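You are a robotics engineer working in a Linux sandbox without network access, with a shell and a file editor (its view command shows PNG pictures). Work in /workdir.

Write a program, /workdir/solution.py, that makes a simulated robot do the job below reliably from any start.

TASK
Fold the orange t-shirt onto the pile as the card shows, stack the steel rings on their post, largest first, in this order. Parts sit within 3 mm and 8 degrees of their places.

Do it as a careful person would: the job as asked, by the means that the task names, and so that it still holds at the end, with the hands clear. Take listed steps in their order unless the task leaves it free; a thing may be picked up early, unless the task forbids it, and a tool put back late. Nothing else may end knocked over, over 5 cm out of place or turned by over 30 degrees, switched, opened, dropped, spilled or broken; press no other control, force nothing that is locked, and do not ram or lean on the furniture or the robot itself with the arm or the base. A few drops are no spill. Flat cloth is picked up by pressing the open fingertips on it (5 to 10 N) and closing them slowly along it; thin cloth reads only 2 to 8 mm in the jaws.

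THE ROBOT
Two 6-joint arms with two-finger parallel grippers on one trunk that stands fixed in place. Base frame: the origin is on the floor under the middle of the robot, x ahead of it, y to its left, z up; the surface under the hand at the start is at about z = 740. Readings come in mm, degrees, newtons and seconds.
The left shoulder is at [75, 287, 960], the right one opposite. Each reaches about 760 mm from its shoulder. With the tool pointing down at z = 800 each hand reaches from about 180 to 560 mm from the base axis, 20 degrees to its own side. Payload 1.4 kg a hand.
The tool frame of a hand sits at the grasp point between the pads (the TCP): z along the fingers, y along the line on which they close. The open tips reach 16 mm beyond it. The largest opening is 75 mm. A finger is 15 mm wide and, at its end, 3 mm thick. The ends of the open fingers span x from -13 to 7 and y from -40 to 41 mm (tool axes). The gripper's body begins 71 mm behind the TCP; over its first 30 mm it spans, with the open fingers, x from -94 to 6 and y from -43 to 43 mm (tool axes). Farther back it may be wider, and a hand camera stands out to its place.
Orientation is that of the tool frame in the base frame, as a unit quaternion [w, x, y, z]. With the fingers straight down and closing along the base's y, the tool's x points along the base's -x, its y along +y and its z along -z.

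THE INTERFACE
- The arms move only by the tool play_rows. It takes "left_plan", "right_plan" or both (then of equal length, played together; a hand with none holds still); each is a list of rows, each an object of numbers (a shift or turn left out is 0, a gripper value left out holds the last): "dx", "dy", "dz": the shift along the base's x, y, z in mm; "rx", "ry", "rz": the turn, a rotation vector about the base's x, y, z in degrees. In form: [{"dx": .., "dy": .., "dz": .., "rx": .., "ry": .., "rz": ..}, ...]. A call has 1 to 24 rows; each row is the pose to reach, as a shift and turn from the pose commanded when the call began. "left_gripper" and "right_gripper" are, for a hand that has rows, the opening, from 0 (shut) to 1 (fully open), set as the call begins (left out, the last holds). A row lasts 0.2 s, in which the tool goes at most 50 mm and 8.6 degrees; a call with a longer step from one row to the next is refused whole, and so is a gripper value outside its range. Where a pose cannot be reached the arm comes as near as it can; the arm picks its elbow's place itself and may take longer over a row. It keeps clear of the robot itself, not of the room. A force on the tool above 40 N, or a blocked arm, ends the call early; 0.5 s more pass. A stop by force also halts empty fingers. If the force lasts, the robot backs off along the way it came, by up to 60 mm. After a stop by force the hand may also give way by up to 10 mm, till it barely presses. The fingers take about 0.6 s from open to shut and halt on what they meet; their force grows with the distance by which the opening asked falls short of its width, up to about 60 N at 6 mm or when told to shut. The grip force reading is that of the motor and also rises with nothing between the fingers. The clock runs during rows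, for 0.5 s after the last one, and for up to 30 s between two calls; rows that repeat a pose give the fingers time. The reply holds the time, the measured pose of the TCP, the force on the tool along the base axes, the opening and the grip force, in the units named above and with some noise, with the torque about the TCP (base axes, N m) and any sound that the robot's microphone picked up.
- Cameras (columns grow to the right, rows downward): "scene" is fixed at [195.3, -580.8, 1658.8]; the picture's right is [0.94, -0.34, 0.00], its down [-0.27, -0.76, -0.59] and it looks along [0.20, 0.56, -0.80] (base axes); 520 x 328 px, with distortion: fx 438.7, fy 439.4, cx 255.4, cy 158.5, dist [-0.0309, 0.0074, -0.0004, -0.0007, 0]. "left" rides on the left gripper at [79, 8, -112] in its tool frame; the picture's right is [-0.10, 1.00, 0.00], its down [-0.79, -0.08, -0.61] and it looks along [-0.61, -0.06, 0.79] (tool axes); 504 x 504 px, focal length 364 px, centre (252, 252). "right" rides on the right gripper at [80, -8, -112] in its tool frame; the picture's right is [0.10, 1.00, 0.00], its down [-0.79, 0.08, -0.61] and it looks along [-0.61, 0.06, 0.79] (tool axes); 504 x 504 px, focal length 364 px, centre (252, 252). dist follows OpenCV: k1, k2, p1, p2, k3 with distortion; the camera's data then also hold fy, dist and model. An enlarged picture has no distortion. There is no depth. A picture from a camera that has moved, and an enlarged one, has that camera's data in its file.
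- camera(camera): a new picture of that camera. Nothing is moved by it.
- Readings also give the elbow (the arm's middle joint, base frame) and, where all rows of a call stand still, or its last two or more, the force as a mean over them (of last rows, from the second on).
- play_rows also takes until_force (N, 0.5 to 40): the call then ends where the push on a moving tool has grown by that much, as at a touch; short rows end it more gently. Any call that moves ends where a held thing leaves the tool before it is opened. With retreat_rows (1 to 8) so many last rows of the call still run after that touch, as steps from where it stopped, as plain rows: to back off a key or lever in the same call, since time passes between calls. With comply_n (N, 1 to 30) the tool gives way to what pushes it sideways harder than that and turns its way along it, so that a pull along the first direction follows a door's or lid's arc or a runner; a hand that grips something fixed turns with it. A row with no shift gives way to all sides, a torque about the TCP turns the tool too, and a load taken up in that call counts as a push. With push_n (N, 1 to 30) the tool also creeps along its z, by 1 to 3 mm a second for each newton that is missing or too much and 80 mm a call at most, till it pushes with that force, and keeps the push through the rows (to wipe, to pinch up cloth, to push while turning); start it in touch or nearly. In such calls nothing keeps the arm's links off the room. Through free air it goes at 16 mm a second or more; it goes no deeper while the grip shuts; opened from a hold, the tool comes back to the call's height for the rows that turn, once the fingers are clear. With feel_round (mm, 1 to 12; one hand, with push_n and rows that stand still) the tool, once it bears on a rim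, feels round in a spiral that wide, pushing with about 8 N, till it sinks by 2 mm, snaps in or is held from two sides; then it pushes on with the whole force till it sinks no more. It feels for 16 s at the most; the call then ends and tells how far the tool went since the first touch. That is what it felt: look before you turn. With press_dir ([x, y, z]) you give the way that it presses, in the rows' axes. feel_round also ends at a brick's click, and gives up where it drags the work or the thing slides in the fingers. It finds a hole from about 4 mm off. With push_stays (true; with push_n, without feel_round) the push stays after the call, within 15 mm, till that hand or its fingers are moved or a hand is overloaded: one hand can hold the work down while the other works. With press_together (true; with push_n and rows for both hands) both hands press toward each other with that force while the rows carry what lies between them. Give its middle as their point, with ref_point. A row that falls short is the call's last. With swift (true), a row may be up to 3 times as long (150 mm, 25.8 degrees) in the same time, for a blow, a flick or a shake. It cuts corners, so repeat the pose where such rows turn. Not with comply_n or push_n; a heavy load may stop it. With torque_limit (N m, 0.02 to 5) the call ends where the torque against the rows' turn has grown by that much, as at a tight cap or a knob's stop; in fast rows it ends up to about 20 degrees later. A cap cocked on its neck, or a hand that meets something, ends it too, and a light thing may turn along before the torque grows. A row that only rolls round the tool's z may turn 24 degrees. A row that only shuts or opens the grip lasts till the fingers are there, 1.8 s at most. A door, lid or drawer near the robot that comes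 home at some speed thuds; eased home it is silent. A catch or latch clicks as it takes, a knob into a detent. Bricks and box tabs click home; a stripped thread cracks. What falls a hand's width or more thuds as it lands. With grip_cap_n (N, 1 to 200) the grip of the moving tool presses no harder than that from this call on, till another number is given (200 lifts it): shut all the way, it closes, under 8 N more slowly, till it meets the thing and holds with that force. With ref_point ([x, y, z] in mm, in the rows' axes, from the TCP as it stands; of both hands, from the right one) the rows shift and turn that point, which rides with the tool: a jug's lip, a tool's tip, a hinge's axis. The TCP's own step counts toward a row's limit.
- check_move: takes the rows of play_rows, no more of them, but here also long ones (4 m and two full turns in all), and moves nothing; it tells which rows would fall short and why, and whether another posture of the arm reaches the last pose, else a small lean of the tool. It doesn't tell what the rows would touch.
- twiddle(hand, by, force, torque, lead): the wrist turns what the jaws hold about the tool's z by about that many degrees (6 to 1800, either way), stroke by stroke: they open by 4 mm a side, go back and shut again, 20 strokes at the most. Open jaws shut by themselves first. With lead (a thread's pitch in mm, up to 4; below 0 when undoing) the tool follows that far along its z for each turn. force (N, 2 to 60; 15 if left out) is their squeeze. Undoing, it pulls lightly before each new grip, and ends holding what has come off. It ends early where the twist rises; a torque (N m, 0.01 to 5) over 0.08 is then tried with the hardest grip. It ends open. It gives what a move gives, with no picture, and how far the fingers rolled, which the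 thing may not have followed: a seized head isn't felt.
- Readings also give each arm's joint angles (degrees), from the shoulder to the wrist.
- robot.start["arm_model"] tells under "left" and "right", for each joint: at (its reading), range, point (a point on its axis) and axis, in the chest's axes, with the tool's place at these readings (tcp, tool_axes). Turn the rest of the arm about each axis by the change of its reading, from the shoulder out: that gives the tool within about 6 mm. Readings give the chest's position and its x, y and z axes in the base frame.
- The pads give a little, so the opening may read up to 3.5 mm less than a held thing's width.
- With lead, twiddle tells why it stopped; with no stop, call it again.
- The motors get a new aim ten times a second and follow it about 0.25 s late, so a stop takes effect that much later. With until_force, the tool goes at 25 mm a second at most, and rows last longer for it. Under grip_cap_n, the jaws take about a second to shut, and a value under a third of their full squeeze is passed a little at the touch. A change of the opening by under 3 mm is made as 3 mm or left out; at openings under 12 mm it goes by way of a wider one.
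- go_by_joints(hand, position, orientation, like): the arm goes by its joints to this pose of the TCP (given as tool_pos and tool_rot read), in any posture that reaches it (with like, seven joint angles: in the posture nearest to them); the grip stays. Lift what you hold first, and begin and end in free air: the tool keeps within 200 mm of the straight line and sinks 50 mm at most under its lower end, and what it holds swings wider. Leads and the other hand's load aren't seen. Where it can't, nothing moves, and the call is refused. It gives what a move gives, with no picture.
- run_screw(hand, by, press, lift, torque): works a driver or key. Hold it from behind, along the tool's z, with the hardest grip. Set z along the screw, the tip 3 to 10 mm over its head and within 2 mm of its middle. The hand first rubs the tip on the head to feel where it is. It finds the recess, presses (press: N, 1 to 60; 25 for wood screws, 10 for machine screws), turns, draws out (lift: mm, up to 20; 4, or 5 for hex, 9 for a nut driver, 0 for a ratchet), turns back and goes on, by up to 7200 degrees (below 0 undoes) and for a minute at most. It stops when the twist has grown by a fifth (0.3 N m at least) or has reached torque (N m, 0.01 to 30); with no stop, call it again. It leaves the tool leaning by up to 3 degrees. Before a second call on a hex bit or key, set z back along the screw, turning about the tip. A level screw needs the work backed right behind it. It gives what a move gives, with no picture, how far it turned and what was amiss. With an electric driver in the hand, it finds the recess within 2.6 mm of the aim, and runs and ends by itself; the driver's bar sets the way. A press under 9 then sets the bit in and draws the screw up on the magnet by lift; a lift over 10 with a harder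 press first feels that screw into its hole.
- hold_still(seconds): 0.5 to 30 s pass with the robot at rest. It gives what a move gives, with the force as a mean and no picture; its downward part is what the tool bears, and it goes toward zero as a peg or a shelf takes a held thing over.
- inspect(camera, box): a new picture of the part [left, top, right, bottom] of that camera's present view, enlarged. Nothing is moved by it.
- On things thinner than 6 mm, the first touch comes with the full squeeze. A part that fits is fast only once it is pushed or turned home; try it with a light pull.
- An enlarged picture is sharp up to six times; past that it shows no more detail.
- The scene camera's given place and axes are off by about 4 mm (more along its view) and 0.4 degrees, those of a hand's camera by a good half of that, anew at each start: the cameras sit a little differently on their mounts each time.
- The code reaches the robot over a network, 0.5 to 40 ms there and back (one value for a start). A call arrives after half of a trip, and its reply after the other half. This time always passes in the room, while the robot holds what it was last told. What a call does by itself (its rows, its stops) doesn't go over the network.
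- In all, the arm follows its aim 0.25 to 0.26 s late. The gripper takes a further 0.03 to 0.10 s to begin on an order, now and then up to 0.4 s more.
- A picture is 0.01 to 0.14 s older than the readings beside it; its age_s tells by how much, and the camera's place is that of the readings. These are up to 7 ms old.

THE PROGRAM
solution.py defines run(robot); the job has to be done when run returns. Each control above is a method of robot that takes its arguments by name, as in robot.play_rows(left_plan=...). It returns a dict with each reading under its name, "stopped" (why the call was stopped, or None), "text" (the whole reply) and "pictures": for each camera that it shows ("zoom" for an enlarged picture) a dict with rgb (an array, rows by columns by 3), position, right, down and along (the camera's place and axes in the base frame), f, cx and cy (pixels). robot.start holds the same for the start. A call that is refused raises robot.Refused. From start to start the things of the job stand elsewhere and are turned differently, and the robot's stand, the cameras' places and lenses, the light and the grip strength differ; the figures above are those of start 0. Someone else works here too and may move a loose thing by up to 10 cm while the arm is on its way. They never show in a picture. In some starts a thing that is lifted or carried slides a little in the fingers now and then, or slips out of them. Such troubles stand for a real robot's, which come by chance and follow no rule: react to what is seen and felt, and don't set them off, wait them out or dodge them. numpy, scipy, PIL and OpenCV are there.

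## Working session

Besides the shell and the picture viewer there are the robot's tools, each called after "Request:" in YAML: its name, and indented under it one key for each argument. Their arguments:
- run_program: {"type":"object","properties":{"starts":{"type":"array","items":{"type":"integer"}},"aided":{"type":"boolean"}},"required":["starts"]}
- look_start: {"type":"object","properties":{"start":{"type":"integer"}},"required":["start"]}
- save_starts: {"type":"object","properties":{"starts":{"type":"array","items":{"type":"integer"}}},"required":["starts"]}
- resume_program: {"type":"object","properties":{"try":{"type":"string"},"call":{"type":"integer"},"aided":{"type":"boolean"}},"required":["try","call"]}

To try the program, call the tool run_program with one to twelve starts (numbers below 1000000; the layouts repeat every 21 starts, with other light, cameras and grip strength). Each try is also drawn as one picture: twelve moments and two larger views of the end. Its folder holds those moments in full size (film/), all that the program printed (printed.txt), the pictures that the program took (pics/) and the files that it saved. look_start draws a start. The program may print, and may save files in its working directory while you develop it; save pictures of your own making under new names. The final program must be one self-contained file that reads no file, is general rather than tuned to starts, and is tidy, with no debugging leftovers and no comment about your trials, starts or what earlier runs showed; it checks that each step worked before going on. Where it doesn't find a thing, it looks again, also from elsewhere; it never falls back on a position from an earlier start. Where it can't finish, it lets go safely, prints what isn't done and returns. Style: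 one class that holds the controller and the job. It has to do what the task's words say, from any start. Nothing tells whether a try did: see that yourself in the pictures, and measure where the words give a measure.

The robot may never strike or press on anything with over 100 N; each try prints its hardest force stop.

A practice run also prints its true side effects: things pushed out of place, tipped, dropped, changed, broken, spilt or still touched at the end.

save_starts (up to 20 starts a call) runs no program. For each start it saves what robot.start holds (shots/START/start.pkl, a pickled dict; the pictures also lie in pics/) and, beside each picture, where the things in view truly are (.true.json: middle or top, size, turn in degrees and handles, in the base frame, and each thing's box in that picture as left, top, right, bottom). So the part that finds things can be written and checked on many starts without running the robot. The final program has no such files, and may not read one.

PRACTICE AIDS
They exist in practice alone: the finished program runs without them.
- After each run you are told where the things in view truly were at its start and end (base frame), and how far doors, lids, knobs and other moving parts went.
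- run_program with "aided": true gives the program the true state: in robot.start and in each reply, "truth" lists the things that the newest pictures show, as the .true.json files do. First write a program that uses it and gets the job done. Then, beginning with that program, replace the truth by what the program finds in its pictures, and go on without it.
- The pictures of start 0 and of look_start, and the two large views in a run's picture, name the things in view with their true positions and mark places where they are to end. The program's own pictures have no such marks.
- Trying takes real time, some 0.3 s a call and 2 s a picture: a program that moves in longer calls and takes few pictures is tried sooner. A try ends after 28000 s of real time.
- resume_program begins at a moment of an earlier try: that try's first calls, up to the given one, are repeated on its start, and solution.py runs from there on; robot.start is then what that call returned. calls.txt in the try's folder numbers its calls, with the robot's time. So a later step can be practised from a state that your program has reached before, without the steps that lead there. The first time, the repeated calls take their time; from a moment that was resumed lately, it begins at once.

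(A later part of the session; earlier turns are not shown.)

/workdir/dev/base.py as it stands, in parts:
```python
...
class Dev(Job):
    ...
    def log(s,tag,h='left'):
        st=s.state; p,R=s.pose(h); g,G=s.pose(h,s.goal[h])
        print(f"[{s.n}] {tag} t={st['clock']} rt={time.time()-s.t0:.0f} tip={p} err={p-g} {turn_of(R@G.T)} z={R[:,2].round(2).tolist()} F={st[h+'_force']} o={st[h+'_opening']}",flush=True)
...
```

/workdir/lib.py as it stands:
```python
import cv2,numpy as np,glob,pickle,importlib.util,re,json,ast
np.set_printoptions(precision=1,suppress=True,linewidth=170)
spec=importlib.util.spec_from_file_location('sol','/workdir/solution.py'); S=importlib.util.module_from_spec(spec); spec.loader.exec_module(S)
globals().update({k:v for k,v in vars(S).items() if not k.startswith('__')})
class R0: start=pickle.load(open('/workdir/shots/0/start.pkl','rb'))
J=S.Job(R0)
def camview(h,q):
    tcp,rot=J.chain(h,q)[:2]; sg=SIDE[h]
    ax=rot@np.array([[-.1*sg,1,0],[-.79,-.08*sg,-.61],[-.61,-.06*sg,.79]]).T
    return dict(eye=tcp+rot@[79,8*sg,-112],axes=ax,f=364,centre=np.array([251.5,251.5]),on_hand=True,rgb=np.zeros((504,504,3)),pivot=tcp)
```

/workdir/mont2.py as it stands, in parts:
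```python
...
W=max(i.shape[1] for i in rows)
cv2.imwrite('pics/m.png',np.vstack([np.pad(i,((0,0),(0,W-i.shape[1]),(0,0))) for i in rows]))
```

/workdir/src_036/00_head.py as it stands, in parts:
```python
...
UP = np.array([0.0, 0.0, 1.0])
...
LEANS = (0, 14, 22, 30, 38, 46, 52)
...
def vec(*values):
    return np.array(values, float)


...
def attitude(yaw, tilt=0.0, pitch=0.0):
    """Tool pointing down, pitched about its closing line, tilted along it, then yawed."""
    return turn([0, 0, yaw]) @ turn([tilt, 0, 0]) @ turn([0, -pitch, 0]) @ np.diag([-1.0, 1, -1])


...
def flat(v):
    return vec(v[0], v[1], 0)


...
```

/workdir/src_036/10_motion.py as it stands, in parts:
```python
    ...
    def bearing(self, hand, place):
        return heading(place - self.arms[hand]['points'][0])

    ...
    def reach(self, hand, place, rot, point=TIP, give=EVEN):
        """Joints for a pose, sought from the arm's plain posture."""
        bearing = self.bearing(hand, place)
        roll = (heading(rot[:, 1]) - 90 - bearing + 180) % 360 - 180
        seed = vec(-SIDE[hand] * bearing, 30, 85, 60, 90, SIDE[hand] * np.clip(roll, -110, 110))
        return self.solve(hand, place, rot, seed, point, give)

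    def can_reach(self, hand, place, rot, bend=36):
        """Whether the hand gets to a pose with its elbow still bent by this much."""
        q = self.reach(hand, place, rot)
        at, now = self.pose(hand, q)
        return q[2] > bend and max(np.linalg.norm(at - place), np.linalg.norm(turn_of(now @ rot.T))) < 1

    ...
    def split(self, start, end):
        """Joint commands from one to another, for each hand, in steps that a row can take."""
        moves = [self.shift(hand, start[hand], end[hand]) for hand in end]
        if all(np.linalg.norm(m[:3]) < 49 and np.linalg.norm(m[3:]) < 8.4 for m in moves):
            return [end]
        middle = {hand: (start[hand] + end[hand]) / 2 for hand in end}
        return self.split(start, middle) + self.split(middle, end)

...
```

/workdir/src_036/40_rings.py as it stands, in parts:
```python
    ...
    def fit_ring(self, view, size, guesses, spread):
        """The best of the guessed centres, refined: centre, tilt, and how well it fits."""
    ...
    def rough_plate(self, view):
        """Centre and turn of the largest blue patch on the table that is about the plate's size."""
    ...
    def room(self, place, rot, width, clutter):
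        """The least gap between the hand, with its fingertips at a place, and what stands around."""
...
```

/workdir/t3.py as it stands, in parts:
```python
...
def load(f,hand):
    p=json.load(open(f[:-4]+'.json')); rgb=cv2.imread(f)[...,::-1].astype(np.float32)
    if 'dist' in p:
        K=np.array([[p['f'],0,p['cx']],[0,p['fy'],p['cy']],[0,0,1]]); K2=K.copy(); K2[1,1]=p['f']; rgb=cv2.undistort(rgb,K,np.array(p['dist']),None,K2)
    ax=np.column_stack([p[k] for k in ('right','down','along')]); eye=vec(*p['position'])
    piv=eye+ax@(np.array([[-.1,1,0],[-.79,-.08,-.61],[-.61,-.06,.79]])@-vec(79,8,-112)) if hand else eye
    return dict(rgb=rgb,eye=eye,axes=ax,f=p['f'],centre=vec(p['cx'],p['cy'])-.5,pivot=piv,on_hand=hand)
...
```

```bash
cd /workdir; awk '/^survey/{f=1} f' runs/033_start2019/log.txt | grep -v "^  plate\|^  ring" | cut -c1-150 | sed -n 1,48p; awk '/STACKED \(49/{f=1} f' runs/033_start2019/log.txt | grep -v "^  plate" | cut -c1-250 | head -50
```

```text
survey (array([465.7, -86.7, 748. ]), 86.5914535522461) [(58, [517, -170], 1.19), (31, [462, -244], 1.19), (40, [609, -278], 1.06), (58, [529, -165], 
PICK 58.0 [ 529. -165.  746.] right 0 -60
[192] down t=265.7 rt=2079 tip=[ 541.2 -164.9  741.3] err=[ 2.9 -0.  -1.1] [ 0.1 -0.7 -0. ] z=[0.01, 0.0, -1.0] F=[0.3, 0.6, 5.0] o=75.0
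[194] picked ('right', 0) t=268.8 rt=2084 tip=[ 534.  -166.2  854.5] err=[-4.2 -1.4 -5.5] [-0.3  1.1 -0.4] z=[0.04, 0.01, -1.0] F=[2.6, 1.1, -2.6] o=5
  HOLE mouth [-4.2  1.1 21.8] way [ 5.7  2.6 -2.9] tilt [ 1.4  0.1 -0.1] miss [ -2.2  -1.6 -10. ] F [0.3, 0.4, -1.0] TOP [480.7 -81.4 811.1]
  HOLE mouth [-4.2  1.2 21.9] way [-0.6  0.4  1.5] tilt [ 1.6  1.4 -0.1] miss [ 1.4 -3.3 -9.4] F [0.0, 1.0, -0.9] TOP [480.4 -81.6 810.5]
  HOLE mouth [-3.9  1.3 21.4] way [-0.7  0.5 11.6] tilt [ 1.5  1.3 -0.1] miss [0.2 0.1 6. ] F [-0.5, 0.4, -1.4] TOP [480.3 -81.5 810.6]
[207] STACKED (58.0, 0.0) True t=289.1 rt=2126 tip=[478.  -83.3 863.6] err=[-1.2  0.5  3.6] [ 0.2 -0.2  0.3] z=[0.03, 0.02, -1.0] F=[0.3, -0.4, -1.2] 
PICK 49.0 [555. -47. 746.] right 22 20
[213] down t=296.6 rt=2138 tip=[555.7 -41.7 742.4] err=[-4.5 -2.8  0.8] [-0.5  0.7  0.1] z=[0.24, 0.27, -0.93] F=[-4.9, -3.5, 5.3] o=71.0
[215] picked ('right', 22) t=300.1 rt=2145 tip=[556.3 -43.2 854.6] err=[-3.9 -4.3 -5.3] [-0.8  1.1 -0.5] z=[0.26, 0.27, -0.93] F=[0.9, 1.1, -2.2] o=46
[219] down t=306.7 rt=2157 tip=[429.2  36.4 741.7] err=[-3.8 -2.9 -0.6] [-0.4  0.6  0. ] z=[0.36, 0.01, -0.93] F=[-3.0, -1.6, 3.3] o=46.9
PICK 49.0 [430.   39.1 746. ] right 0 80
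[228] down t=320.2 rt=2176 tip=[421.6  33.1 739.2] err=[ 0.  -0.6  2.9] [-0.   0.  -0.2] z=[-0.0, -0.0, -1.0] F=[-3.0, -2.4, 4.9] o=71.0
[230] picked ('right', 0) t=323.2 rt=2181 tip=[422.8  37.  855.5] err=[ 1.2  3.3 -4.5] [ 0.3 -0.2  0.3] z=[0.0, 0.0, -1.0] F=[-2.1, -3.2, -1.8] o=46.9
  HOLE mouth [ 0.7  1.3 21.5] way [  6.9   2.  -10.3] tilt [-1.9  2.3  0.1] miss [-0.6 -1.  -5. ] F [0.6, -0.7, -0.7] TOP [478.9 -82.  810.7]
  HOLE mouth [ 0.4  1.3 21.3] way [ 7.5  0.7 -1. ] tilt [-1.1  1.3  0.1] miss [-5.4 -3.3 -6.5] F [-5.3, -2.8, -1.8] TOP [479.5 -82.3 811. ]
  HOLE mouth [ 0.2  1.5 21.6] way [ 6.1  2.8 -0.6] tilt [-1.1  1.4  0.1] miss [-6.1 -2.7 -5. ] F [-2.5, -0.5, -0.3] TOP [479.1 -82.2 811.4]
  HOLE mouth [-0.2  1.3 21.7] way [ 3.   1.9 -1.8] tilt [-0.9  2.5  0.1] miss [-3.  -1.6 -4.2] F [-4.8, -1.8, -2.0] TOP [479.  -83.1 811.2]
  HOLE mouth [ 0.3  1.3 21.5] way [ 1.5  0.4 -2.8] tilt [-0.9  2.3  0.1] miss [-0.8 -0.3 -3.5] F [-5.0, -2.5, -1.4] TOP [479.5 -82.6 811.2]
  HOLE mouth [ 0.7  1.5 21.1] way [-5.4 -1.9 -1.8] tilt [-1.4  2.9  0.1] miss [ 6.3  2.1 18.9] F [3.8, 3.7, 9.9] TOP [479.6 -81.9 811.2]
  HOLE mouth [ 0.3  1.2 22.1] way [ 8.8  1.2 -5.4] tilt [-0.1  2.2  0. ] miss [-2.1 -0.3 -8.5] F [-4.4, -2.3, -2.1] TOP [478.8 -82.8 811.6]
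  HOLE mouth [ 0.4  1.7 21.5] way [ 0.4  1.1 -7.1] tilt [-0.8  2.8  0.1] miss [ 1.5 -1.  -1.4] F [-0.8, -0.4, -1.3] TOP [480.4 -81.9 810.9]
  HOLE mouth [ 0.4  1.6 21.9] way [ 0.2 -0.8 -1.9] tilt [-0.3  2.2  0. ] miss [-0.7  0.5 -3.3] F [-5.2, -3.2, -2.7] TOP [479.2 -82.8 812.1]
  HOLE mouth [ 0.5  1.2 21.1] way [-6.5 -3.7 -1.5] tilt [0.9 2.2 0. ] miss [ 5.4  2.3 17.9] F [4.7, 2.5, 8.9] TOP [478.5 -82.7 810.5]
  HOLE mouth [ 0.5  1.2 21.4] way [ 7.4  0.9 -7.2] tilt [0.5 1.9 0. ] miss [ 1.6 -2.3 -7.4] F [0.7, 0.8, -1.5] TOP [480.4 -82.1 810.8]
  HOLE mouth [ 0.4  1.2 21.4] way [ 2.   1.5 -6.6] tilt [-0.4  1.9  0. ] miss [-2.2 -1.4 -0.8] F [-6.0, -2.5, -2.0] TOP [479.  -82.5 811.4]
  HOLE mouth [ 0.2  1.7 21.7] way [ 1.   0.4 -4. ] tilt [-0.1  1.9  0. ] miss [-0.5 -0.5 -2.2] F [-2.2, -1.1, -0.8] TOP [480.  -82.6 811. ]
  HOLE mouth [ 0.9  1.2 20.6] way [-5.6 -2.2 -1.8] tilt [-1.3  1.3  0.1] miss [ 5.4  2.5 18.4] F [4.5, 1.2, 9.5] TOP [479.4 -82.2 810.2]
  HOLE mouth [ 0.5  1.7 21.8] way [ 9.1 -2.5 -6.4] tilt [0.2 1.6 0. ] miss [-0.7  0.4 -7.8] F [-1.0, -0.8, -1.5] TOP [479.1 -82.5 811.6]
  HOLE mouth [ 0.1  1.7 21.3] way [ 2.2  3.7 -6.8] tilt [-0.1  1.8  0. ] miss [-1.3 -3.5 -1.2] F [-5.7, -2.5, -1.9] TOP [479.2 -82.3 811.2]
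  HOLE mouth [ 0.3  1.2 21.7] way [ 2.7  1.2 -2.5] tilt [-0.2  1.5  0. ] miss [-2.4 -0.9 -3.2] F [-4.9, -2.6, -1.9] TOP [479.7 -82.8 811.5]
  HOLE mouth [ 0.2  1.6 21.8] way [ 0.9 -1.1 -6.1] tilt [-0.5  2.2  0. ] miss [-0.9  1.4  0.2] F [-3.8, -1.9, -1.6] TOP [478.9 -82.1 811.9]
  HOLE mouth [ 0.5  1.5 21.5] way [-6.2 -4.  -0.7] tilt [-0.8  3.2  0.1] miss [ 5.7  2.6 17.8] F [4.8, 1.7, 9.4] TOP [478.8 -82.  811.3]
[277] down t=394.5 rt=2362 tip=[429.7   6.5 739.5] err=[-0.5 -1.6  1.5] [ 0.1  0.  -0.3] z=[-0.0, 0.0, -1.0] F=[-2.7, -1.2, 4.8] o=46.9
PICK 49.0 [430.    9.1 746. ] right 0 60
[286] down t=404.5 rt=2380 tip=[425.3   3.1 739.6] err=[-0.4 -2.   2.6] [-0.2  0.3 -0.2] z=[-0.01, -0.0, -1.0] F=[-2.5, -1.1, 5.9] o=71.0
[288] picked ('right', 0) t=407.4 rt=2385 tip=[425.7   6.4 848.6] err=[  0.    1.3 -11.4] [-0.2  0.5  0.5] z=[-0.01, -0.0, -1.0] F=[-1.8, -1.5, -3.1] 
  HOLE mouth [-3.1  1.5 22.4] way [ 6.2 -2.1 -7.9] tilt [-0.9  2.8  0.1] miss [-1.6  0.  -5.7] F [0.3, -0.4, -0.5] TOP [479.2 -82.1 811.1]
  HOLE mouth [-3.3  1.3 22. ] way [13.  -0.2 -0.3] tilt [-0.5  2.5  0.1] miss [-10.5  -3.2  -7.8] F [-0.2, 2.1, 1.7] TOP [479.  -83.2 811.7]
  HOLE mouth [-3.1  1.3 21.4] way [ 5.9  2.5 -0.6] tilt [-2.   1.5  0.1] miss [-5.9 -1.8 -6. ] F [-0.1, 1.5, 2.9] TOP [478.9 -82.5 811.4]
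  HOLE mouth [-2.6  1.2 20.7] way [ 3.3  5.7 -4.3] tilt [-1.3  2.1  0.1] miss [-1.  -5.1 -2.8] F [0.1, -0.2, 0.7] TOP [481.3 -82.3 809.7]
  HOLE mouth [-3.3  1.6 21.9] way [ 1.3  2.5 -0.3] tilt [-1.   3.4  0.1] miss [-3.3 -2.9 -4.1] F [-0.6, 1.6, -0.5] TOP [479.3 -82.5 811.7]
  HOLE mouth [-3.1  1.4 21.6] way [ 2.5 -0.1 -2.2] tilt [-1.7  2.3  0.1] miss [-2.8  0.  -4.1] F [-3.2, -1.2, -1.6] TOP [478.5 -82.1 810.8]
  HOLE mouth [-2.8  1.6 21.4] way [-0.1  0.1 -8.3] tilt [-1.9  2.4  0.1] miss [ 1.  -0.   1.9] F [0.7, 0.0, -0.3] TOP [479.9 -81.9 810.7]
  HOLE mouth [-2.5  1.4 21.1] way [-3.5 -1.  -1.8] tilt [-1.2  3.   0.1] miss [ 2.5  1.  18.6] F [2.9, 2.5, 9.1] TOP [478.5 -82.  810.2]
  HOLE mouth [-2.9  1.4 21.5] way [ 4.1  2.6 -5.9] tilt [-1.8  2.3  0.1] miss [ 0.1 -1.7 -7.8] F [0.4, 0.0, -1.4] TOP [480.1 -82.4 811.1]
  HOLE mouth [-2.7  1.3 20.9] way [ 2.6 -1.7 -9.1] tilt [-1.8  2.   0.1] miss [-0.6 -1.   0.8] F [0.4, 0.2, -0.9] TOP [479.6 -81.7 810.9]
[734] STACKED (49.0, 12.0) True t=1142.1 rt=4040 tip=[473.6 -82.4 869.1] err=[-4.7 -1.2  9.1] [-0.1  0.4 -0.3] z=[0.02, 0.01, -1.0] F=[1.9, 0.4, -0.5] o=74.8
PICK 40.0 [ 610. -271.  746.] right 22 0
  ring v230 [ 646. -267.  736.] [0.8 3.6] 0.9 true [array([ 642., -273.,  746.,    0.])]
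PICK 40.0 [ 646. -267.  736.] right 30 0
  ring v231 [ 646.1 -265.   736.3] [2.3 3.6] 0.82 true [array([ 642., -273.,  746.,    0.])]
  ring v232 [ 649.1 -269.1  737.7] [2.3 0.6] 0.65 true [array([ 642., -273.,  746.,    0.])]
[742] down t=1158.3 rt=4066 tip=[ 649.6 -266.8  755.6] err=[-3.8  2.1  0.3] [0.1 0.5 0.2] z=[0.49, 0.03, -0.87] F=[-1.2, 1.2, 5.1] o=61.6
STOP 743 stopped in row 1 (right hand): the force on the tool passed its limit at 40 N (the readings are from after the stop); the commanded pose is now the measured one
[745] picked None t=1162.3 rt=4070 tip=[ 651.7 -270.9  857.8] err=[ 0.8 -3.3 -2.2] [-0.6 -0.5 -0.2] z=[0.5, 0.01, -0.87] F=[0.2, 0.6, -1.0] o=62.2
survey (array([478.8, -83.8, 741.9]), 86.81695556640625) [(31, [459, -240], 1.19), (40, [603, -284], 1.07), (31, [474, -239], 1.23)]
PICK 40.0 [ 603. -284.  746.] right 52 -60
  ring v235 [ 636.3 -286.   741.2] [3.2 3.1] 0.77 true [array([ 643., -285.,  746.,    0.])]
  ring v236 [ 622.9 -268.2  746.1] [1.  3.9] 0.55 true [array([ 643., -285.,  746.,    0.])]
[757] down t=1198.3 rt=4128 tip=[ 619.  -276.7  741.4] err=[-7.2 -3.1  2.2] [-0.6  1.1 -0.6] z=[0.39, -0.68, -0.62] F=[-7.2, -1.6, 10.3] o=62.2
[760] picked None t=1202.7 rt=4132 tip=[ 625.6 -276.9  860.1] err=[-0.6 -3.3  0.1] [ 0.5 -0.4 -0.2] z=[0.42, -0.67, -0.62] F=[-0.3, -0.5, -0.6] o=62.1
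survey (array([478.8, -83.8, 741.9]), 86.81695556640625) [(31, [467, -236], 1.24), (40, [614, -282], 1.09), (31, [479, -238], 1.23)]
PICK 40.0 [ 614. -282.  746.] right 52 -60
  ring v240 [ 640.3 -288.7  740.2] [2.8 3. ] 0.79 true [array([ 643., -285.,  746.,    0.])]
  ring v241 [ 629.8 -272.7  745.5] [0.6 4.1] 0.57 true [array([ 643., -285.,  746.,    0.])]
[774] down t=1244.7 rt=4191 tip=[ 624.8 -282.5  741.7] err=[-8.4 -4.4  2.6] [-1.2  1.9 -0.3] z=[0.39, -0.68, -0.61] F=[-8.7, -1.0, 10.1] o=62.1
[777] picked None t=1249.1 rt=4195 tip=[ 633.9 -281.1  859.4] err=[ 0.7 -3.  -0.6] [ 0.6 -0.8 -0.6] z=[0.42, -0.67, -0.62] F=[0.1, 0.9, -0.9] o=62.5
survey (array([478.8, -83.8, 741.9]), 86.81695556640625) [(31, [461, -239], 1.21), (40, [608, -286], 1.06), (31, [472, -239], 1.22)]
PICK 40.0 [ 608. -286.  746.] right 22 0
  ring v244 [ 647.7 -286.8  734.3] [1.  3.8] 0.87 true [array([ 644., -289.,  746.,    0.])]
PICK 40.0 [ 647.7 -286.8  734.3] right 30 0
  ring v245 [ 648.4 -286.1  735.6] [1.4 3.5] 0.85 true [array([ 644., -289.,  746.,    0.])]
  ring v246 [ 649.6 -288.7  735.5] [1.8 1. ] 0.73 true [array([ 644., -289.,  746.,    0.])]
[790] down t=1284.5 rt=4248 tip=[ 658.8 -278.7  778.3] err=[5.  9.9 2.2] [ 0.3 -1.3  1. ] z=[0.52, 0.02, -0.85] F=[-1.7, 3.8, 8.2] o=61.9
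[793] picked None t=1289.1 rt=4253 tip=[ 654.8 -291.5  857.9] err=[ 1.  -3.  -2.1] [-0.3 -0.2 -0.1] z=[0.5, 0.01, -0.86] F=[0.1, -0.4, -1.4] o=62.2
survey (array([478.8, -83.8, 741.9]), 86.81695556640625) [(31, [466, -237], 1.21), (40, [613, -289], 1.1), (31, [479, -238], 1.25)]
PICK 40.0 [ 613. -289.  746.] right 52 -60
  ring v250 [ 645.6 -297.7  736.8] [2.8 2.1] 0.82 true [array([ 644., -290.,  746.,    0.])]
  ring v251 [ 625.4 -274.7  746.9] [6.2 4.3] 0.51 true [array([ 644., -290.,  746.,    0.])]
STOP 806 stopped in row 3 (right hand): the force on the tool passed its limit at 40 N (the readings are from after the stop); the commanded pose is now the measured one
[806] down t=1332.0 rt=4315 tip=[ 623.  -284.4  743.4] err=[0. 0. 0.] [0. 0. 0.] z=[0.39, -0.67, -0.63] F=[-2.2, 1.2, 1.6] o=61.6
[809] picked None t=1336.2 rt=4320 tip=[ 624.6 -286.2  861.7] err=[ 1.5 -1.8  1.7] [ 0.1 -0.6 -0.2] z=[0.39, -0.67, -0.63] F=[-0.9, -0.4, -1.6] o=61.6
survey (array([478.8, -83.8, 741.9]), 86.81695556640625) [(31, [460, -239], 1.23), (40, [605, -288], 0.97), (31, [472, -239], 1.22)]
PICK 40.0 [ 605. -288.  746.] right 22 0
  ring v254 [ 647.  -290.3  733.4] [1.5 3.5] 0.85 true [array([ 643., -293.,  746.,    0.])]
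PICK 40.0 [ 647.  -290.3  733.4] right 30 0
  ring v255 [ 647.4 -289.8  735.5] [1.8 3.7] 0.85 true [array([ 643., -293.,  746.,    0.])]
  ring v256 [ 649.1 -292.   734.6] [1.7 1. ] 0.7 true [array([ 643., -293.,  746.,    0.])]
[822] down t=1372.1 rt=4377 tip=[ 659.2 -279.2  778.7] err=[ 5.9 12.7  1.9] [ 0.4 -1.7  1.7] z=[0.52, 0.03, -0.85] F=[-4.3, 4.0, 7.7] o=61.5
[825] picked None t=1376.7 rt=4383 tip=[ 656.3 -292.2  860.5] err=[ 2.9 -0.3  0.5] [-0.  -0.4  0.2] z=[0.51, 0.01, -0.86] F=[0.9, -0.1, -0.9] o=61.9
survey (array([478.8, -83.8, 741.9]), 86.81695556640625) [(31, [466, -239], 1.23), (31, [615, -300], 1.06), (31, [478, -238], 1.23)]
UNFINISHED the 40 mm ring is not on the post
```

```bash
cd /workdir; ls runs/033_start2019/v* | sed -n '226,240p' | tr '\n' ' '; python3 - <<'E'
from lib import *
d='runs/033_start2019/'
ims=[]
for k in (230,232,234,235,236,246):
    f=glob.glob(d+f'v{k:03d}_right.pkl')[0]; v=pickle.load(open(f,'rb')); im=v['rgb'][...,::-1].copy(); cv2.putText(im,str(k),(5,30),0,1,(0,0,255),2); ims.append(im)
cv2.imwrite('pics/m.png',np.vstack([np.hstack(ims[:3]),np.hstack(ims[3:])]))
v=pickle.load(open(glob.glob(d+'v234_right.pkl')[0],'rb'))
for t in v['truth']: print(t['name'],t['centre'],t.get('size'))
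for p in ((480,-82),(480,-132),(480,-182),(530,-182),(530,-82)):
    for yaw in (J.bearing('right',vec(*p,0)),-53,66):
        Q=np.array([J.reach('right',vec(*p,z),attitude(yaw)) for z in (845,817,795,760)]); print(p,round(yaw),Q[1],np.diff(Q,axis=0)[:,1:4].round(2).tolist())
E
```

```text
runs/033_start2019/v226_zoom.pkl runs/033_start2019/v227_zoom.pkl runs/033_start2019/v228_zoom.pkl runs/033_start2019/v229_zoom.pkl runs/033_start2019/v230_right.pkl runs/033_start2019/v231_right.pkl runs/033_start2019/v232_right.pkl runs/033_start2019/v233_right.pkl runs/033_start2019/v234_right.pkl runs/033_start2019/v235_right.pkl runs/033_start2019/v236_right.pkl runs/033_start2019/v237_right.pkl runs/033_start2019/v238_right.pkl runs/033_start2019/v239_right.pkl runs/033_start2019/v240_right.pkl orange t-shirt [417.0, 208.0, 753.0] None
large ballast ring [480.0, -82.0, 754.0] [58.0, 58.0, 12.0]
medium ballast ring [480.0, -82.0, 766.0] [49.0, 49.0, 12.0]
small ballast ring [643.0, -285.0, 746.0] [40.0, 40.0, 12.0]
tiny ballast ring [483.0, -242.0, 746.0] [31.0, 31.0, 12.0]
load cell box [410.0, -360.0, 760.0] [70.0, 52.0, 40.0]
gauge block box [320.0, -360.0, 754.0] [90.0, 52.0, 28.0]
folded orange t-shirt [300.0, -141.0, 771.0] [189.0, 229.0, 21.0]
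address label [560.0, -380.0, 815.0] [76.0, 114.0, 0.0]
folded orange t-shirt [310.0, -138.0, 750.0] [189.0, 229.0, 21.0]
probe box [230.0, -360.0, 755.0] [120.0, 45.0, 30.0]
label feeder [586.0, -380.0, 777.0] [120.0, 118.0, 75.0]
brown carton left top flap [420.0, -560.0, 748.0] None
brown carton left wall [335.0, -560.0, 748.0] None
brown carton left bottom flap [250.0, -560.0, 748.0] None
brown carton front top flap [424.0, -595.0, 742.0] None
(480, -82) 27 [27.5 66.4 35.6 77.9 90.   0. ] [[3.07, 0.62, -2.13], [0.15, 4.71, -4.86], [1.73, 4.59, -6.32]]
(480, -82) -53 [22.6 53.8 59.7 66.5 90.  75.6] [[1.07, 4.43, -5.5], [1.32, 2.63, -3.95], [2.83, 2.9, -5.72]]
(480, -82) 66 [ 30.3  62.3  43.6  74.1  90.  -35.6] [[-0.27, 6.88, -6.61], [0.69, 3.68, -4.37], [2.17, 3.82, -5.99]]
(480, -132) 22 [21.8 57.5 52.8 69.7 90.   0. ] [[0.65, 5.16, -5.8], [1.09, 2.98, -4.07], [2.57, 3.22, -5.79]]
(480, -132) -53 [16.9 49.1 68.3 62.6 90.  69.9] [[1.46, 3.86, -5.32], [1.56, 2.34, -3.9], [3.12, 2.61, -5.73]]
(480, -132) 66 [ 25.2  54.1  59.2  66.7  90.  -40.8] [[1.05, 4.47, -5.52], [1.31, 2.65, -3.96], [2.81, 2.91, -5.72]]
(480, -182) 16 [15.7 52.5 62.1 65.4 90.   0. ] [[1.19, 4.24, -5.43], [1.39, 2.54, -3.93], [2.91, 2.8, -5.72]]
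(480, -182) -53 [10.9 46.1 73.7 60.2 90.  63.9] [[1.66, 3.61, -5.27], [1.69, 2.21, -3.9], [3.3, 2.48, -5.78]]
(480, -182) 66 [ 19.6  48.8  68.9  62.3  90.  -46.4] [[1.48, 3.82, -5.31], [1.57, 2.32, -3.89], [3.14, 2.6, -5.73]]
(530, -182) 14 [14.1 66.6 35.  75.9 90.   0. ] [[3.36, 0.0, -1.68], [2.6, 0.0, -1.56], [4.08, 0.0, -2.9]]
(530, -182) -53 [ 9.8 60.7 46.8 72.6 90.  62.8] [[0.12, 6.14, -6.25], [0.85, 3.39, -4.24], [2.32, 3.59, -5.91]]
(530, -182) 66 [ 17.7  64.6  39.1  76.2  90.  -48.3] [[1.19, 4.14, -4.55], [0.41, 4.19, -4.61], [1.94, 4.22, -6.16]]
(530, -82) 25 [24.9 66.4 35.  68.7 90.   0. ] [[3.24, 0.0, -1.62], [2.54, 0.0, -1.51], [4.01, 0.0, -2.82]]
(530, -82) -53 [20.5 66.7 35.  75.3 89.9 73.6] [[3.24, 0.0, -1.64], [2.53, 0.0, -1.53], [4.0, 0.0, -2.86]]
(530, -82) 66 [ 27.8  66.5  35.   70.6  90.2 -38.4] [[3.24, 0.0, -1.63], [2.53, 0.0, -1.52], [4.0, 0.0, -2.84]]
```

View /workdir/pics/m.png

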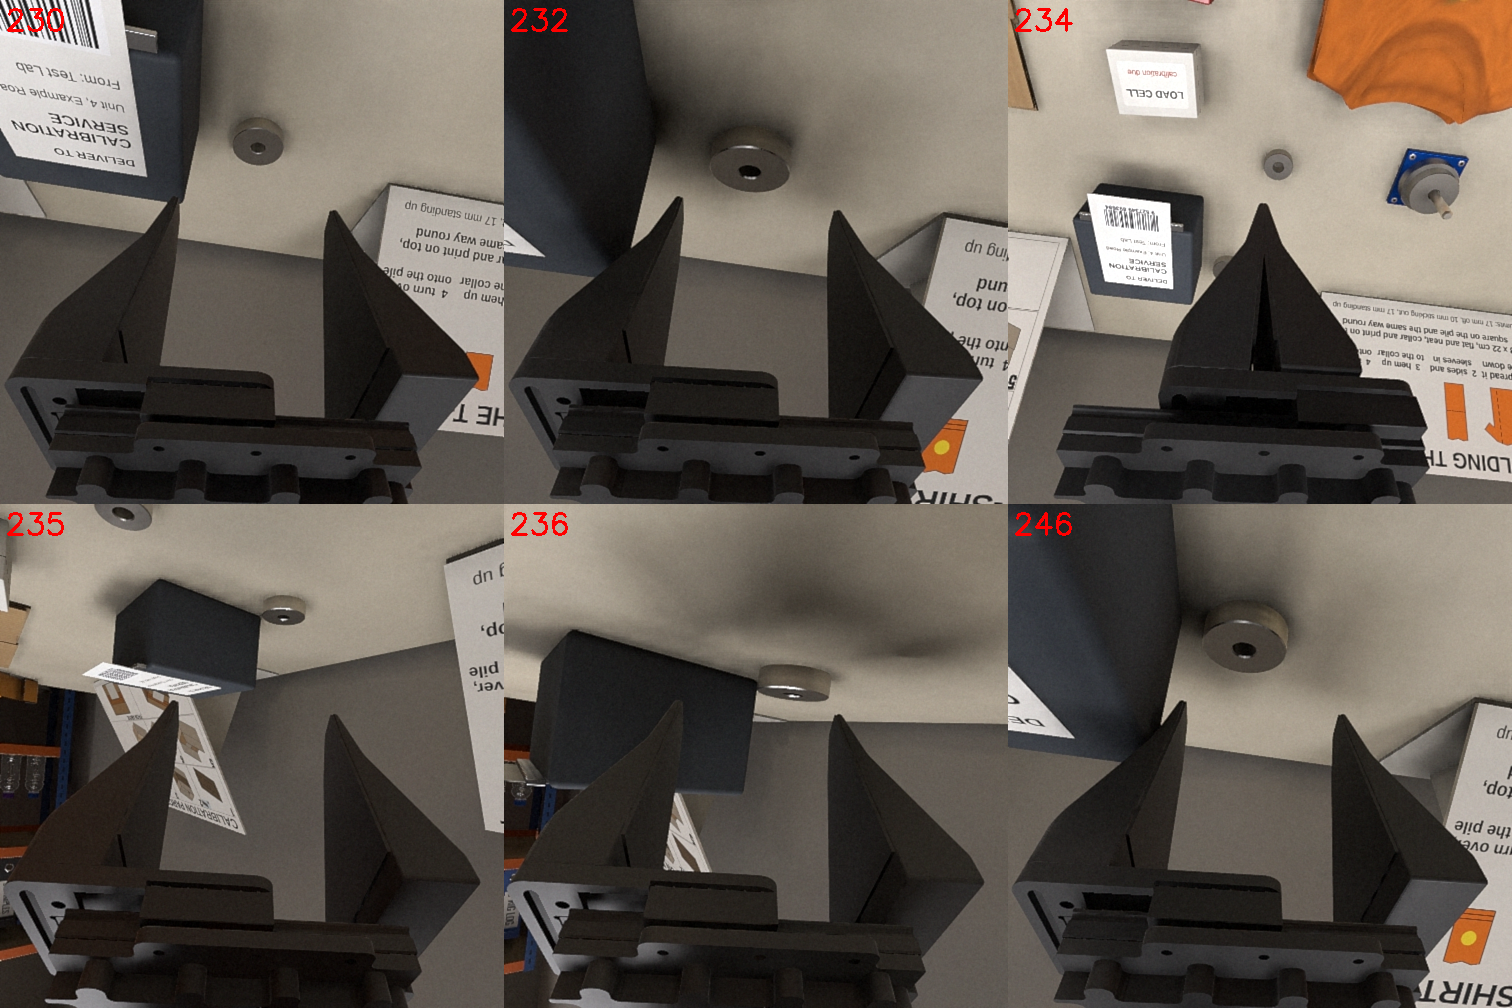

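```bash
cd /workdir; python3 - <<'E'
from lib import *
J.pile=vec(300,-141,0)
cl=np.array([(x,y,815) for x in range(526,647,5) for y in range(-436,-320,5)]+[(480+x,-82+y,812) for x in(-30,0,30) for y in (-30,0,30)],float)
c=vec(642,-273,746); place=flat(c)+743*UP; b=J.bearing('right',c)
for lean in LEANS:
    s=f'{lean:3d} '
    for sw in (40,20,0,-10,-20,-30,-40,-50,-60,-80):
        rot=attitude(b+sw,0,lean); q=J.reach('right',place,rot)
        s+=f' {sw}:'+(f'{J.room(place,rot,62,cl):.0f}/{J.room(place,rot,54,cl):.0f}(b{q[2]:.0f})' if J.can_reach('right',place,rot,36) else '-')
    print(s)
import json
for k in range(20):
    T={}
    for f in glob.glob(f'shots/{k}/pics/*.true.json'):
        t=json.load(open(f)); T.update({x['name']:x for x in (t if isinstance(t,list) else t['things'])})
    p=pickle.load(open(f'shots/{k}/start.pkl','rb'))['pictures']['scene']
    v=dict(rgb=np.float32(p['rgb']),eye=vec(*p['position']),axes=np.column_stack([p[k] for k in ('right','down','along')]),f=p['f'],centre=vec(p['cx'],p['cy']))
    r=J.rough_plate(v)
    print(k,r and r[0][:2].round(),[[int(a) for a in T[n]['centre'][:2]] if n in T else None for n in [x+' ballast ring' for x in ('large','medium','small','tiny')]],T.get('label feeder',{}).get('centre'))
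E
for d in runs/0{13,17,19,20}_start*; do s=${d##*start}; [ $((s%21)) = 3 ] && echo $d && grep -h "^PICK\|picked\|UNF" $d/log.txt | cut -c1-80; done
```

```text
  0  40:- 20:- 0:- -10:- -20:- -30:- -40:- -50:- -60:- -80:-
 14  40:- 20:- 0:- -10:- -20:- -30:- -40:- -50:- -60:- -80:-
 22  40:- 20:- 0:1/1(b37) -10:- -20:- -30:- -40:- -50:- -60:- -80:-
 30  40:0/0(b48) 20:1/1(b59) 0:2/2(b62) -10:1/2(b62) -20:1/4(b59) -30:1/2(b55) -40:0/3(b48) -50:3/1(b37) -60:- -80:-
 38  40:0/1(b63) 20:1/2(b75) 0:1/1(b78) -10:1/2(b77) -20:1/2(b75) -30:2/3(b70) -40:2/4(b63) -50:5/8(b53) -60:10/12(b37) -80:-
 46  40:0/0(b74) 20:1/1(b86) 0:1/1(b90) -10:1/1(b89) -20:3/4(b86) -30:3/7(b81) -40:7/10(b74) -50:13/15(b64) -60:19/20(b48) -80:-
 52  40:1/1(b81) 20:1/1(b93) 0:1/1(b97) -10:1/2(b96) -20:3/7(b93) -30:7/10(b88) -40:12/15(b81) -50:18/20(b70) -60:24/27(b54) -80:-
0 [488. -89.] [[538, -168], [569, -41], [487, -257], [605, -239]] None
1 [480. -77.] [[480, -180], [606, -109], [597, -243], [479, 4]] None
2 [484. -85.] [[490, -164], [565, -47], [403, 33], [533, -235]] None
3 [479. -68.] [[537, -164], [558, -43], [642, -273], [483, -242]] None
4 [ 528. -177.] [[530, -280], [640, -117], [604, -238], [541, -379]] None
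5 [483. -83.] [[480, -180], [602, -74], [553, -212], [671, -268]] None
6 [481. -80.] [[485, -200], [566, -89], [605, -170], [558, -278]] None
7 [495. -69.] [[614, -129], [569, -46], [477, 11], [400, -273]] None
8 [471. -90.] [[578, -137], [623, 83], [494, -263], [567, -254]] None
9 [ 476. -134.] [[488, -303], [598, -114], [600, -321], [522, -193]] None
10 None [[503, -189], [591, -197], [607, -20], [414, 36]] None
11 [ 475. -191.] [[491, -247], [591, -194], [594, -306], [520, -316]] [586.0, -480.0, 777.0]
12 [476. -89.] [[514, -241], [600, -14], [494, -150], [592, -126]] None
13 [ 468. -164.] [[539, -214], [605, -102], [545, -324], [471, -325]] [586.0, -430.0, 777.0]
14 [ 488. -128.] [[552, -105], [530, -307], [604, -299], [606, -206]] None
15 [ 478. -115.] [[493, -220], [603, -135], [517, -305], [571, -230]] [586.0, -430.0, 777.0]
16 [ 469. -133.] [[538, -285], [595, -79], [619, -290], [569, -181]] None
17 [ 483. -138.] [[518, -225], [516, -325], [510, -52], [576, -147]] None
18 [484. -85.] [[500, -172], [581, -50], [587, -274], [490, 4]] [586.0, -380.0, 777.0]
19 None [[540, -295], [658, -5], [620, -196], [490, -411]] None
runs/013_start66
PICK right 58.0 [ 515. -168.  746.] 0 0
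[20] picked True t=32.5 rt=85 tip=[ 521.8 -167.7  849.1] err=[-12.   -3.8 -10.8]
PICK right 49.0 [558. -46. 746.] 22 20
[87] picked True t=102.4 rt=271 tip=[557.3 -39.4 860.1] err=[-0.7  1.9  0.1] [-0
PICK right 49.0 [430.  54. 746.] 0 -260
[104] picked True t=127.8 rt=315 tip=[414.6  53.5 848.1] err=[ -4.8   4.6 -11.9]
PICK right 40.0 [ 607. -276.  746.] 22 60
[134] picked False t=166.5 rt=401 tip=[ 638.1 -265.6  860. ] err=[-1.   0.5 -0. 
UNFINISHED the 40 mm ring is not on the post
runs/017_start66
PICK 58.0 [ 516. -168.  746.] right 0 -40
PICK 58.0 [ 534.  -162.6  746. ] right 0 -80
[22] picked ('right', 0) t=36.5 rt=89 tip=[ 535.7 -165.5  856.1] err=[-1.7 -0.2 
PICK 49.0 [557. -46. 746.] right 22 20
[48] picked ('right', 22) t=70.8 rt=159 tip=[556.3 -42.2 852.5] err=[-1.7 -1.1 -
PICK 49.0 [400.  54. 746.] right 0 80
[62] picked ('right', 0) t=94.0 rt=198 tip=[387.8  45.  854. ] err=[ 0.5 -1.5 -6
PICK 40.0 [ 608. -275.  746.] right 22 0
PICK 40.0 [ 641.3 -268.6  738.9] right 30 0
[96] picked None t=148.3 rt=305 tip=[ 652.2 -271.6  861.5] err=[ 2.9 -2.4  1.5] 
PICK 40.0 [ 608. -277.  746.] right 46 -60
[108] picked ('right', 46) t=176.8 rt=355 tip=[ 648.9 -282.4  856.3] err=[-0.5 -
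PICK 40.0 [400.  24. 746.] right 0 0
[121] picked ('right', 0) t=196.7 rt=386 tip=[392.9  27.1 858.4] err=[-0.4 -1.6 
PICK 31.0 [ 473. -240.  746.] right 0 0
[162] picked ('right', 0) t=249.4 rt=498 tip=[ 483.7 -238.5  855.8] err=[ 2.7  1
runs/020_start633
```

```bash
cd /workdir; grep -B2 -A2 "STOP.*left the tool" runs/033_start*/log.txt runs/036_start*/log.txt | cut -c1-190 | head -70; python3 - <<'E'
from lib import *
d='runs/033_start2019/'
def V(k):
    v=pickle.load(open(glob.glob(d+f'v{k:03d}_right.pkl')[0],'rb')); v['rgb']=np.float32(v['rgb']); return v
for k,c in ((236,(636.3,-286,741.2)),(241,(640.3,-288.7,740.2)),(251,(645.6,-297.7,736.8)),(232,(646.1,-265,736.3))):
    steps=np.linspace(-18,18,25)
    g=vec(*c)+[(x,y,0) for x in steps for y in steps]
    print(k,J.fit_ring(V(k),40,g,vec(6,6,5,4,4)))
    g=vec(*c)+[(x,y,z) for x in steps for y in steps for z in (-6,-3,0,3,6)]
    print(k,J.fit_ring(V(k),40,g,vec(6,6,5,4,4)))
E
```

```text
runs/033_start2113/log.txt-  ring v34 [ 542.7 -216.8  743.9] [1.3 0.4] 0.86 true [array([ 539., -214.,  746.,    0.])]
runs/033_start2113/log.txt-[184] down t=297.9 rt=2130 tip=[ 540.7 -217.3  739.2] err=[-1.4 -1.2  2.7] [ 0.   0.4 -0.1] z=[-0.01, 0.0, -1.0] F=[-0.2, -0.4, 5.7] o=75.0
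runs/033_start2113/log.txt:STOP 186 stopped in row 6 (right hand): the held thing left the tool; the commanded pose is now the measured one
runs/033_start2113/log.txt-[186] picked None t=301.5 rt=2136 tip=[ 541.3 -219.1  867.2] err=[0. 0. 0.] [0. 0. 0.] z=[0.05, -0.01, -1.0] F=[0.7, -0.1, -1.0] o=0.0
runs/033_start2113/log.txt-survey (array([ 485.5, -129.5,  744.8]), 0.26071593165397644) [(58, [551, -214], 1.2), (40, [553, -319], 0.82), (31, [477, -326], 1.22), (40, [550, -323], 1.12), (
--
runs/033_start2158/log.txt-  ring v36 [ 542.8 -284.2  738.4] [0.9 1.2] 0.82 true [array([ 538., -285.,  746.,    0.])]
runs/033_start2158/log.txt-[208] down t=318.5 rt=2451 tip=[ 541.3 -284.4  739.8] err=[-0.5 -0.1  2.7] [-0.   0.1  0. ] z=[-0.0, -0.0, -1.0] F=[1.7, 0.0, 7.7] o=74.5
runs/033_start2158/log.txt:STOP 210 stopped in row 6 (right hand): the held thing left the tool; the commanded pose is now the measured one
runs/033_start2158/log.txt-[210] picked None t=321.8 rt=2456 tip=[ 541.7 -284.5  863. ] err=[0. 0. 0.] [0. 0. 0.] z=[0.09, 0.0, -1.0] F=[2.8, 0.8, 0.8] o=0.0
runs/033_start2158/log.txt-survey (array([ 483.2, -129.2,  739.3]), 87.70301818847656) [(58, [527, -278], 1.18), (31, [558, -178], 1.13), (40, [598, -281], 1.09), (49, [602, -81], 1.09), (31
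--
runs/033_start2158/log.txt-[267] down t=410.8 rt=2630 tip=[595.1 -70.2 746.8] err=[-6.5 -3.7  2.7] [-0.3  1.7 -0.3] z=[0.27, 0.54, -0.8] F=[-1.9, -1.2, 4.0] o=70.8
runs/033_start2158/log.txt-[269] picked ('right', 38) t=414.3 rt=2637 tip=[601.  -64.4 859.4] err=[-0.6  2.1 -0.6] [0.4 0.4 0.5] z=[0.28, 0.55, -0.79] F=[-0.1, 0.1, -2.3] o=47.2
runs/033_start2158/log.txt:STOP 273 stopped in row 1 (right hand): the held thing left the tool; the commanded pose is now the measured one
runs/033_start2158/log.txt-[273] down t=422.8 rt=2652 tip=[404.1 -53.3 763.5] err=[0. 0. 0.] [0. 0. 0.] z=[0.27, -0.56, -0.78] F=[-0.8, 0.1, 0.8] o=0.0
runs/033_start2158/log.txt-PICK 49.0 [400.  -53.8 746. ] right 0 0
--
runs/033_start2234/log.txt-  ring v123 [405.3  -3.  743.1] [-2.6 -2.1] 0.87 true [array([400., -11., 746.,   0.])]
runs/033_start2234/log.txt-[450] down t=686.1 rt=3026 tip=[410.   -1.1 744.1] err=[5.5 2.6 0.1] [ 0.5 -0.6  0. ] z=[0.01, 0.01, -1.0] F=[0.1, 0.0, 1.0] o=53.4
runs/033_start2234/log.txt:STOP 452 stopped in row 5 (right hand): the held thing left the tool; the commanded pose is now the measured one
runs/033_start2234/log.txt-[452] picked None t=690.0 rt=3031 tip=[408.8  -1.4 868.8] err=[0. 0. 0.] [0. 0. 0.] z=[0.01, 0.01, -1.0] F=[0.6, -0.4, -0.2] o=0.0
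runs/033_start2234/log.txt-survey (array([484.3, -80.8, 746.9]), 89.36128234863281) [(31, [495, -24], 1.23), (31, [492, -37], 1.24)]
--
runs/033_start2234/log.txt-  ring v154 [403.9  -5.3 743.1] [-1.6 -0.1] 0.81 true [array([399., -13., 746., 180.])]
runs/033_start2234/log.txt-[546] down t=860.4 rt=3377 tip=[402.8  -3.7 742.1] err=[-0.4  2.3  2.9] [ 0.2 -0.3  0.3] z=[0.0, 0.0, -1.0] F=[-1.2, -0.9, 6.1] o=53.1
runs/033_start2234/log.txt:STOP 548 stopped in row 6 (right hand): the held thing left the tool; the commanded pose is now the measured one
runs/033_start2234/log.txt-[548] picked None t=863.6 rt=3382 tip=[402.7  -6.2 862.2] err=[0. 0. 0.] [0. 0. 0.] z=[-0.0, 0.01, -1.0] F=[-0.3, 0.0, -1.5] o=0.0
runs/033_start2234/log.txt-survey (array([484.3, -80.8, 746.9]), 89.36128234863281) [(31, [441, -24], 1.15), (31, [440, -14], 1.25)]
--
runs/033_start2249/log.txt-  ring v34 [ 487.3 -163.3  746.5] [-2.8  2.4] 0.89 true [array([ 490., -164.,  746.,    0.])]
runs/033_start2249/log.txt-[189] down t=293.8 rt=2174 tip=[ 487.6 -162.7  739.1] err=[ 1.  -0.1  2.8] [-0.1 -0.2 -0.1] z=[0.0, -0.0, -1.0] F=[-3.1, -1.3, 4.7] o=74.7
runs/033_start2249/log.txt:STOP 191 stopped in row 6 (right hand): the held thing left the tool; the commanded pose is now the measured one
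runs/033_start2249/log.txt-[191] picked None t=296.9 rt=2179 tip=[ 485.4 -163.7  849. ] err=[0. 0. 0.] [0. 0. 0.] z=[-0.0, 0.0, -1.0] F=[0.2, -0.3, -1.5] o=0.0
runs/033_start2249/log.txt-survey (array([482.3, -87.3, 752.5]), 1.315669298171997) [(58, [494, -180], 1.26), (40, [398, 19], 1.19), (31, [541, -251], 1.11), (58, [478, -180], 1.27), (49, [5
--
runs/033_start2249/log.txt-  ring v98 [ 534.4 -234.5  746.3] [-1.1  0.1] 0.88 true [array([ 533., -235.,  746.,    0.])]
runs/033_start2249/log.txt-[380] down t=590.0 rt=2873 tip=[ 534.2 -236.7  740.9] err=[ 0.2 -1.3  2.6] [-0.1  0.  -0.3] z=[-0.0, -0.0, -1.0] F=[-0.3, 0.7, 5.5] o=53.0
runs/033_start2249/log.txt:STOP 382 stopped in row 6 (right hand): the held thing left the tool; the commanded pose is now the measured one
runs/033_start2249/log.txt-[382] picked None t=593.8 rt=2880 tip=[ 534.9 -236.3  858.1] err=[0. 0. 0.] [0. 0. 0.] z=[-0.0, 0.0, -1.0] F=[-0.8, -0.1, -0.8] o=0.0
runs/033_start2249/log.txt-survey (array([482.3, -87.3, 752.5]), 1.315669298171997) [(31, [571, -267], 1.1)]
--
runs/033_start2249/log.txt-  ring v116 [484.6 -85.9 821.3] [-1.8 -1.2] 0.7 true [array([480., -85., 818.,   1.])]
runs/033_start2249/log.txt-  HOLE mouth [-4.3 -1.9 15.3] way [-1.   0.2  1.1] tilt [-0.3  1.3 -0. ] miss [ 0.8  0.8 15.6] F [3.5, 3.1, 4.5] TOP [479.  -84.8 813.1]
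runs/033_start2249/log.txt:STOP 430 stopped in row 5 (right hand): the held thing left the tool; the commanded pose is now the measured one
runs/033_start2249/log.txt-[432] down t=675.1 rt=3052 tip=[429.7   3.4 754.9] err=[-0.1  2.8  2.6] [ 0.4 -0.3  0.2] z=[0.0, 0.01, -1.0] F=[-2.2, -1.4, 5.6] o=0.0
runs/033_start2249/log.txt-PICK 31.0 [430.    1.5 746. ] right 0 40
236 (array([ 648.5, -292.9,  738.6]), array([2.3, 1.5]), np.float64(0.8214285714285714))
236 (array([ 650.1, -294.5,  738.1]), array([2.1, 1.2]), np.float64(0.8333333333333334))
241 (array([ 650.6, -294. ,  738. ]), array([2. , 1.2]), np.float64(0.7738095238095238))
241 (array([ 650.7, -294.1,  737.9]), array([1.9, 1.2]), np.float64(0.7619047619047619))
251 (array([ 652.5, -300.2,  738.1]), array([1.6, 1.2]), np.float64(0.7916666666666666))
251 (array([ 652.5, -300.2,  738.1]), array([1.6, 1.2]), np.float64(0.7916666666666666))
232 (array([ 649.3, -269.1,  737.6]), array([2.4, 0.5]), np.float64(0.6369047619047619))
232 (array([ 649.3, -269.1,  737.6]), array([2.4, 0.5]), np.float64(0.6369047619047619))
```

```bash
cd /workdir; python3 - <<'E'
import glob,re,ast,numpy as np
rows=[]
for d in sorted(glob.glob('runs/03[456]_start*')):
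    L=open(d+'/log.txt').read()
    m=re.findall(r'RESULT rect (\[\[.*?\]\]) own (\[\[.*?\]\]) top ([\d.]+) pile \[(.*?)\]',L)
    e=re.search(r'pile2.*err \[(.*?)\] (\S+)',L)
    if m and e:
        R,P=np.array(ast.literal_eval(m[-1][0])),np.array(ast.literal_eval(m[-1][1])); p=[float(x) for x in m[-1][3].split()]
        u=R[np.argsort(R[:,0])]; near,far=u[:2,1],u[2:,1]
        rows.append((p[1],d[5:8],d[-4:],near.mean(),far.mean(),P[4][1],np.ptp(near),np.ptp(far),e[1],e[2]))
for r in sorted(rows): print(*r)
E
```

```text
-255.0 035 2707 -17.0 10.0 4 170 146 -0.9  3.7 3.4
-254.0 036 2959 -23.5 7.5 12 167 171 -2.6  2.  3.0
-240.0 034 2447 -10.0 14.5 4 154 143 -2.9  6.4 2.6
-240.0 035 2720 5.5 6.5 0 157 159 -0.5  2.9 2.0
-240.0 036 2972 -20.0 1.0 1 178 158 -2.2  3.5 2.2
-236.0 035 2524 -0.5 7.0 9 177 136 -2.5  6.9 -1.4
-236.0 036 2986 2.0 0.0 15 174 162 -2.4  5.7 -1.6
-204.0 035 2662 1.5 0.0 5 167 170 -3.3  1.2 -2.7
-202.0 035 2618 -22.5 -0.5 -28 183 129 -3.1  4.3 -3.3
-198.0 035 2640 -9.0 1.0 0 170 160 -1.2 -2.1 -1.3
-177.0 034 2424 -11.5 -41.0 -14 167 142 -4.7  1.1 -3.3
-177.0 036 2886 14.5 8.5 5 173 169 -2.1  2.1 -3.9
-175.0 034 2268 7.0 -1.5 -2 170 161 -5.4 -2.  -4.8
-175.0 035 2751 16.5 2.5 5 147 161 -5.7 -0.7 -4.6
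-171.0 034 2470 -4.5 6.0 -1 169 154 -1.6  2.3 0.6
-171.0 036 2911 3.5 7.0 -4 149 144 -2.2  3.7 1.0
-162.0 034 2312 -10.0 11.0 20 170 186  2.  -4.3 1.6
-162.0 036 2795 1.0 18.5 3 174 199  1.8 -1.7 2.5
-155.0 034 2495 12.5 16.5 4 171 171 0.3 5.5 -0.8
-155.0 036 2936 4.5 16.5 14 157 173 -0.6  5.2 2.2
-151.0 034 2402 0.5 36.5 10 161 131 -2.7  2.9 -1.1
-151.0 036 2864 9.0 9.0 11 138 162 -1.6  3.  -0.6
-148.0 035 2572 11.5 19.0 21 161 146 -5.6  4.7 0.3
-141.0 034 2334 -39.5 -4.0 -87 167 188 -1.6 -5.4 -2.4
-141.0 036 2817 2.0 11.0 3 166 186 -4.4 -5.7 -2.9
-126.0 035 2595 14.0 6.5 10 162 179 -8.3  9.3 -0.1
-121.0 034 2379 -3.5 5.0 5 157 166 -0.5 -6.1 0.1
-121.0 036 2841 -9.5 2.0 1 149 184  1.2 -3.5 0.3
-117.0 035 2685 -10.5 -6.5 -2 177 181  2.1 -8.6 -1.8
-106.0 035 2548 11.0 15.5 18 166 159 -1.6 10.  3.2
-106.0 036 3010 5.5 155.5 14 157 123 -1.8  9.1 3.5
-98.0 034 2357 3.5 2.5 -6 181 175 -3.  -2.3 0.8
-98.0 035 2735 -4.0 -1.5 -4 156 149 1.2 0.1 1.1
-92.0 034 2290 7.5 8.5 2 165 161 -3.5 10.5 0.5
-92.0 036 2773 22.5 12.5 13 153 163 -5.9  8.9 0.1
```

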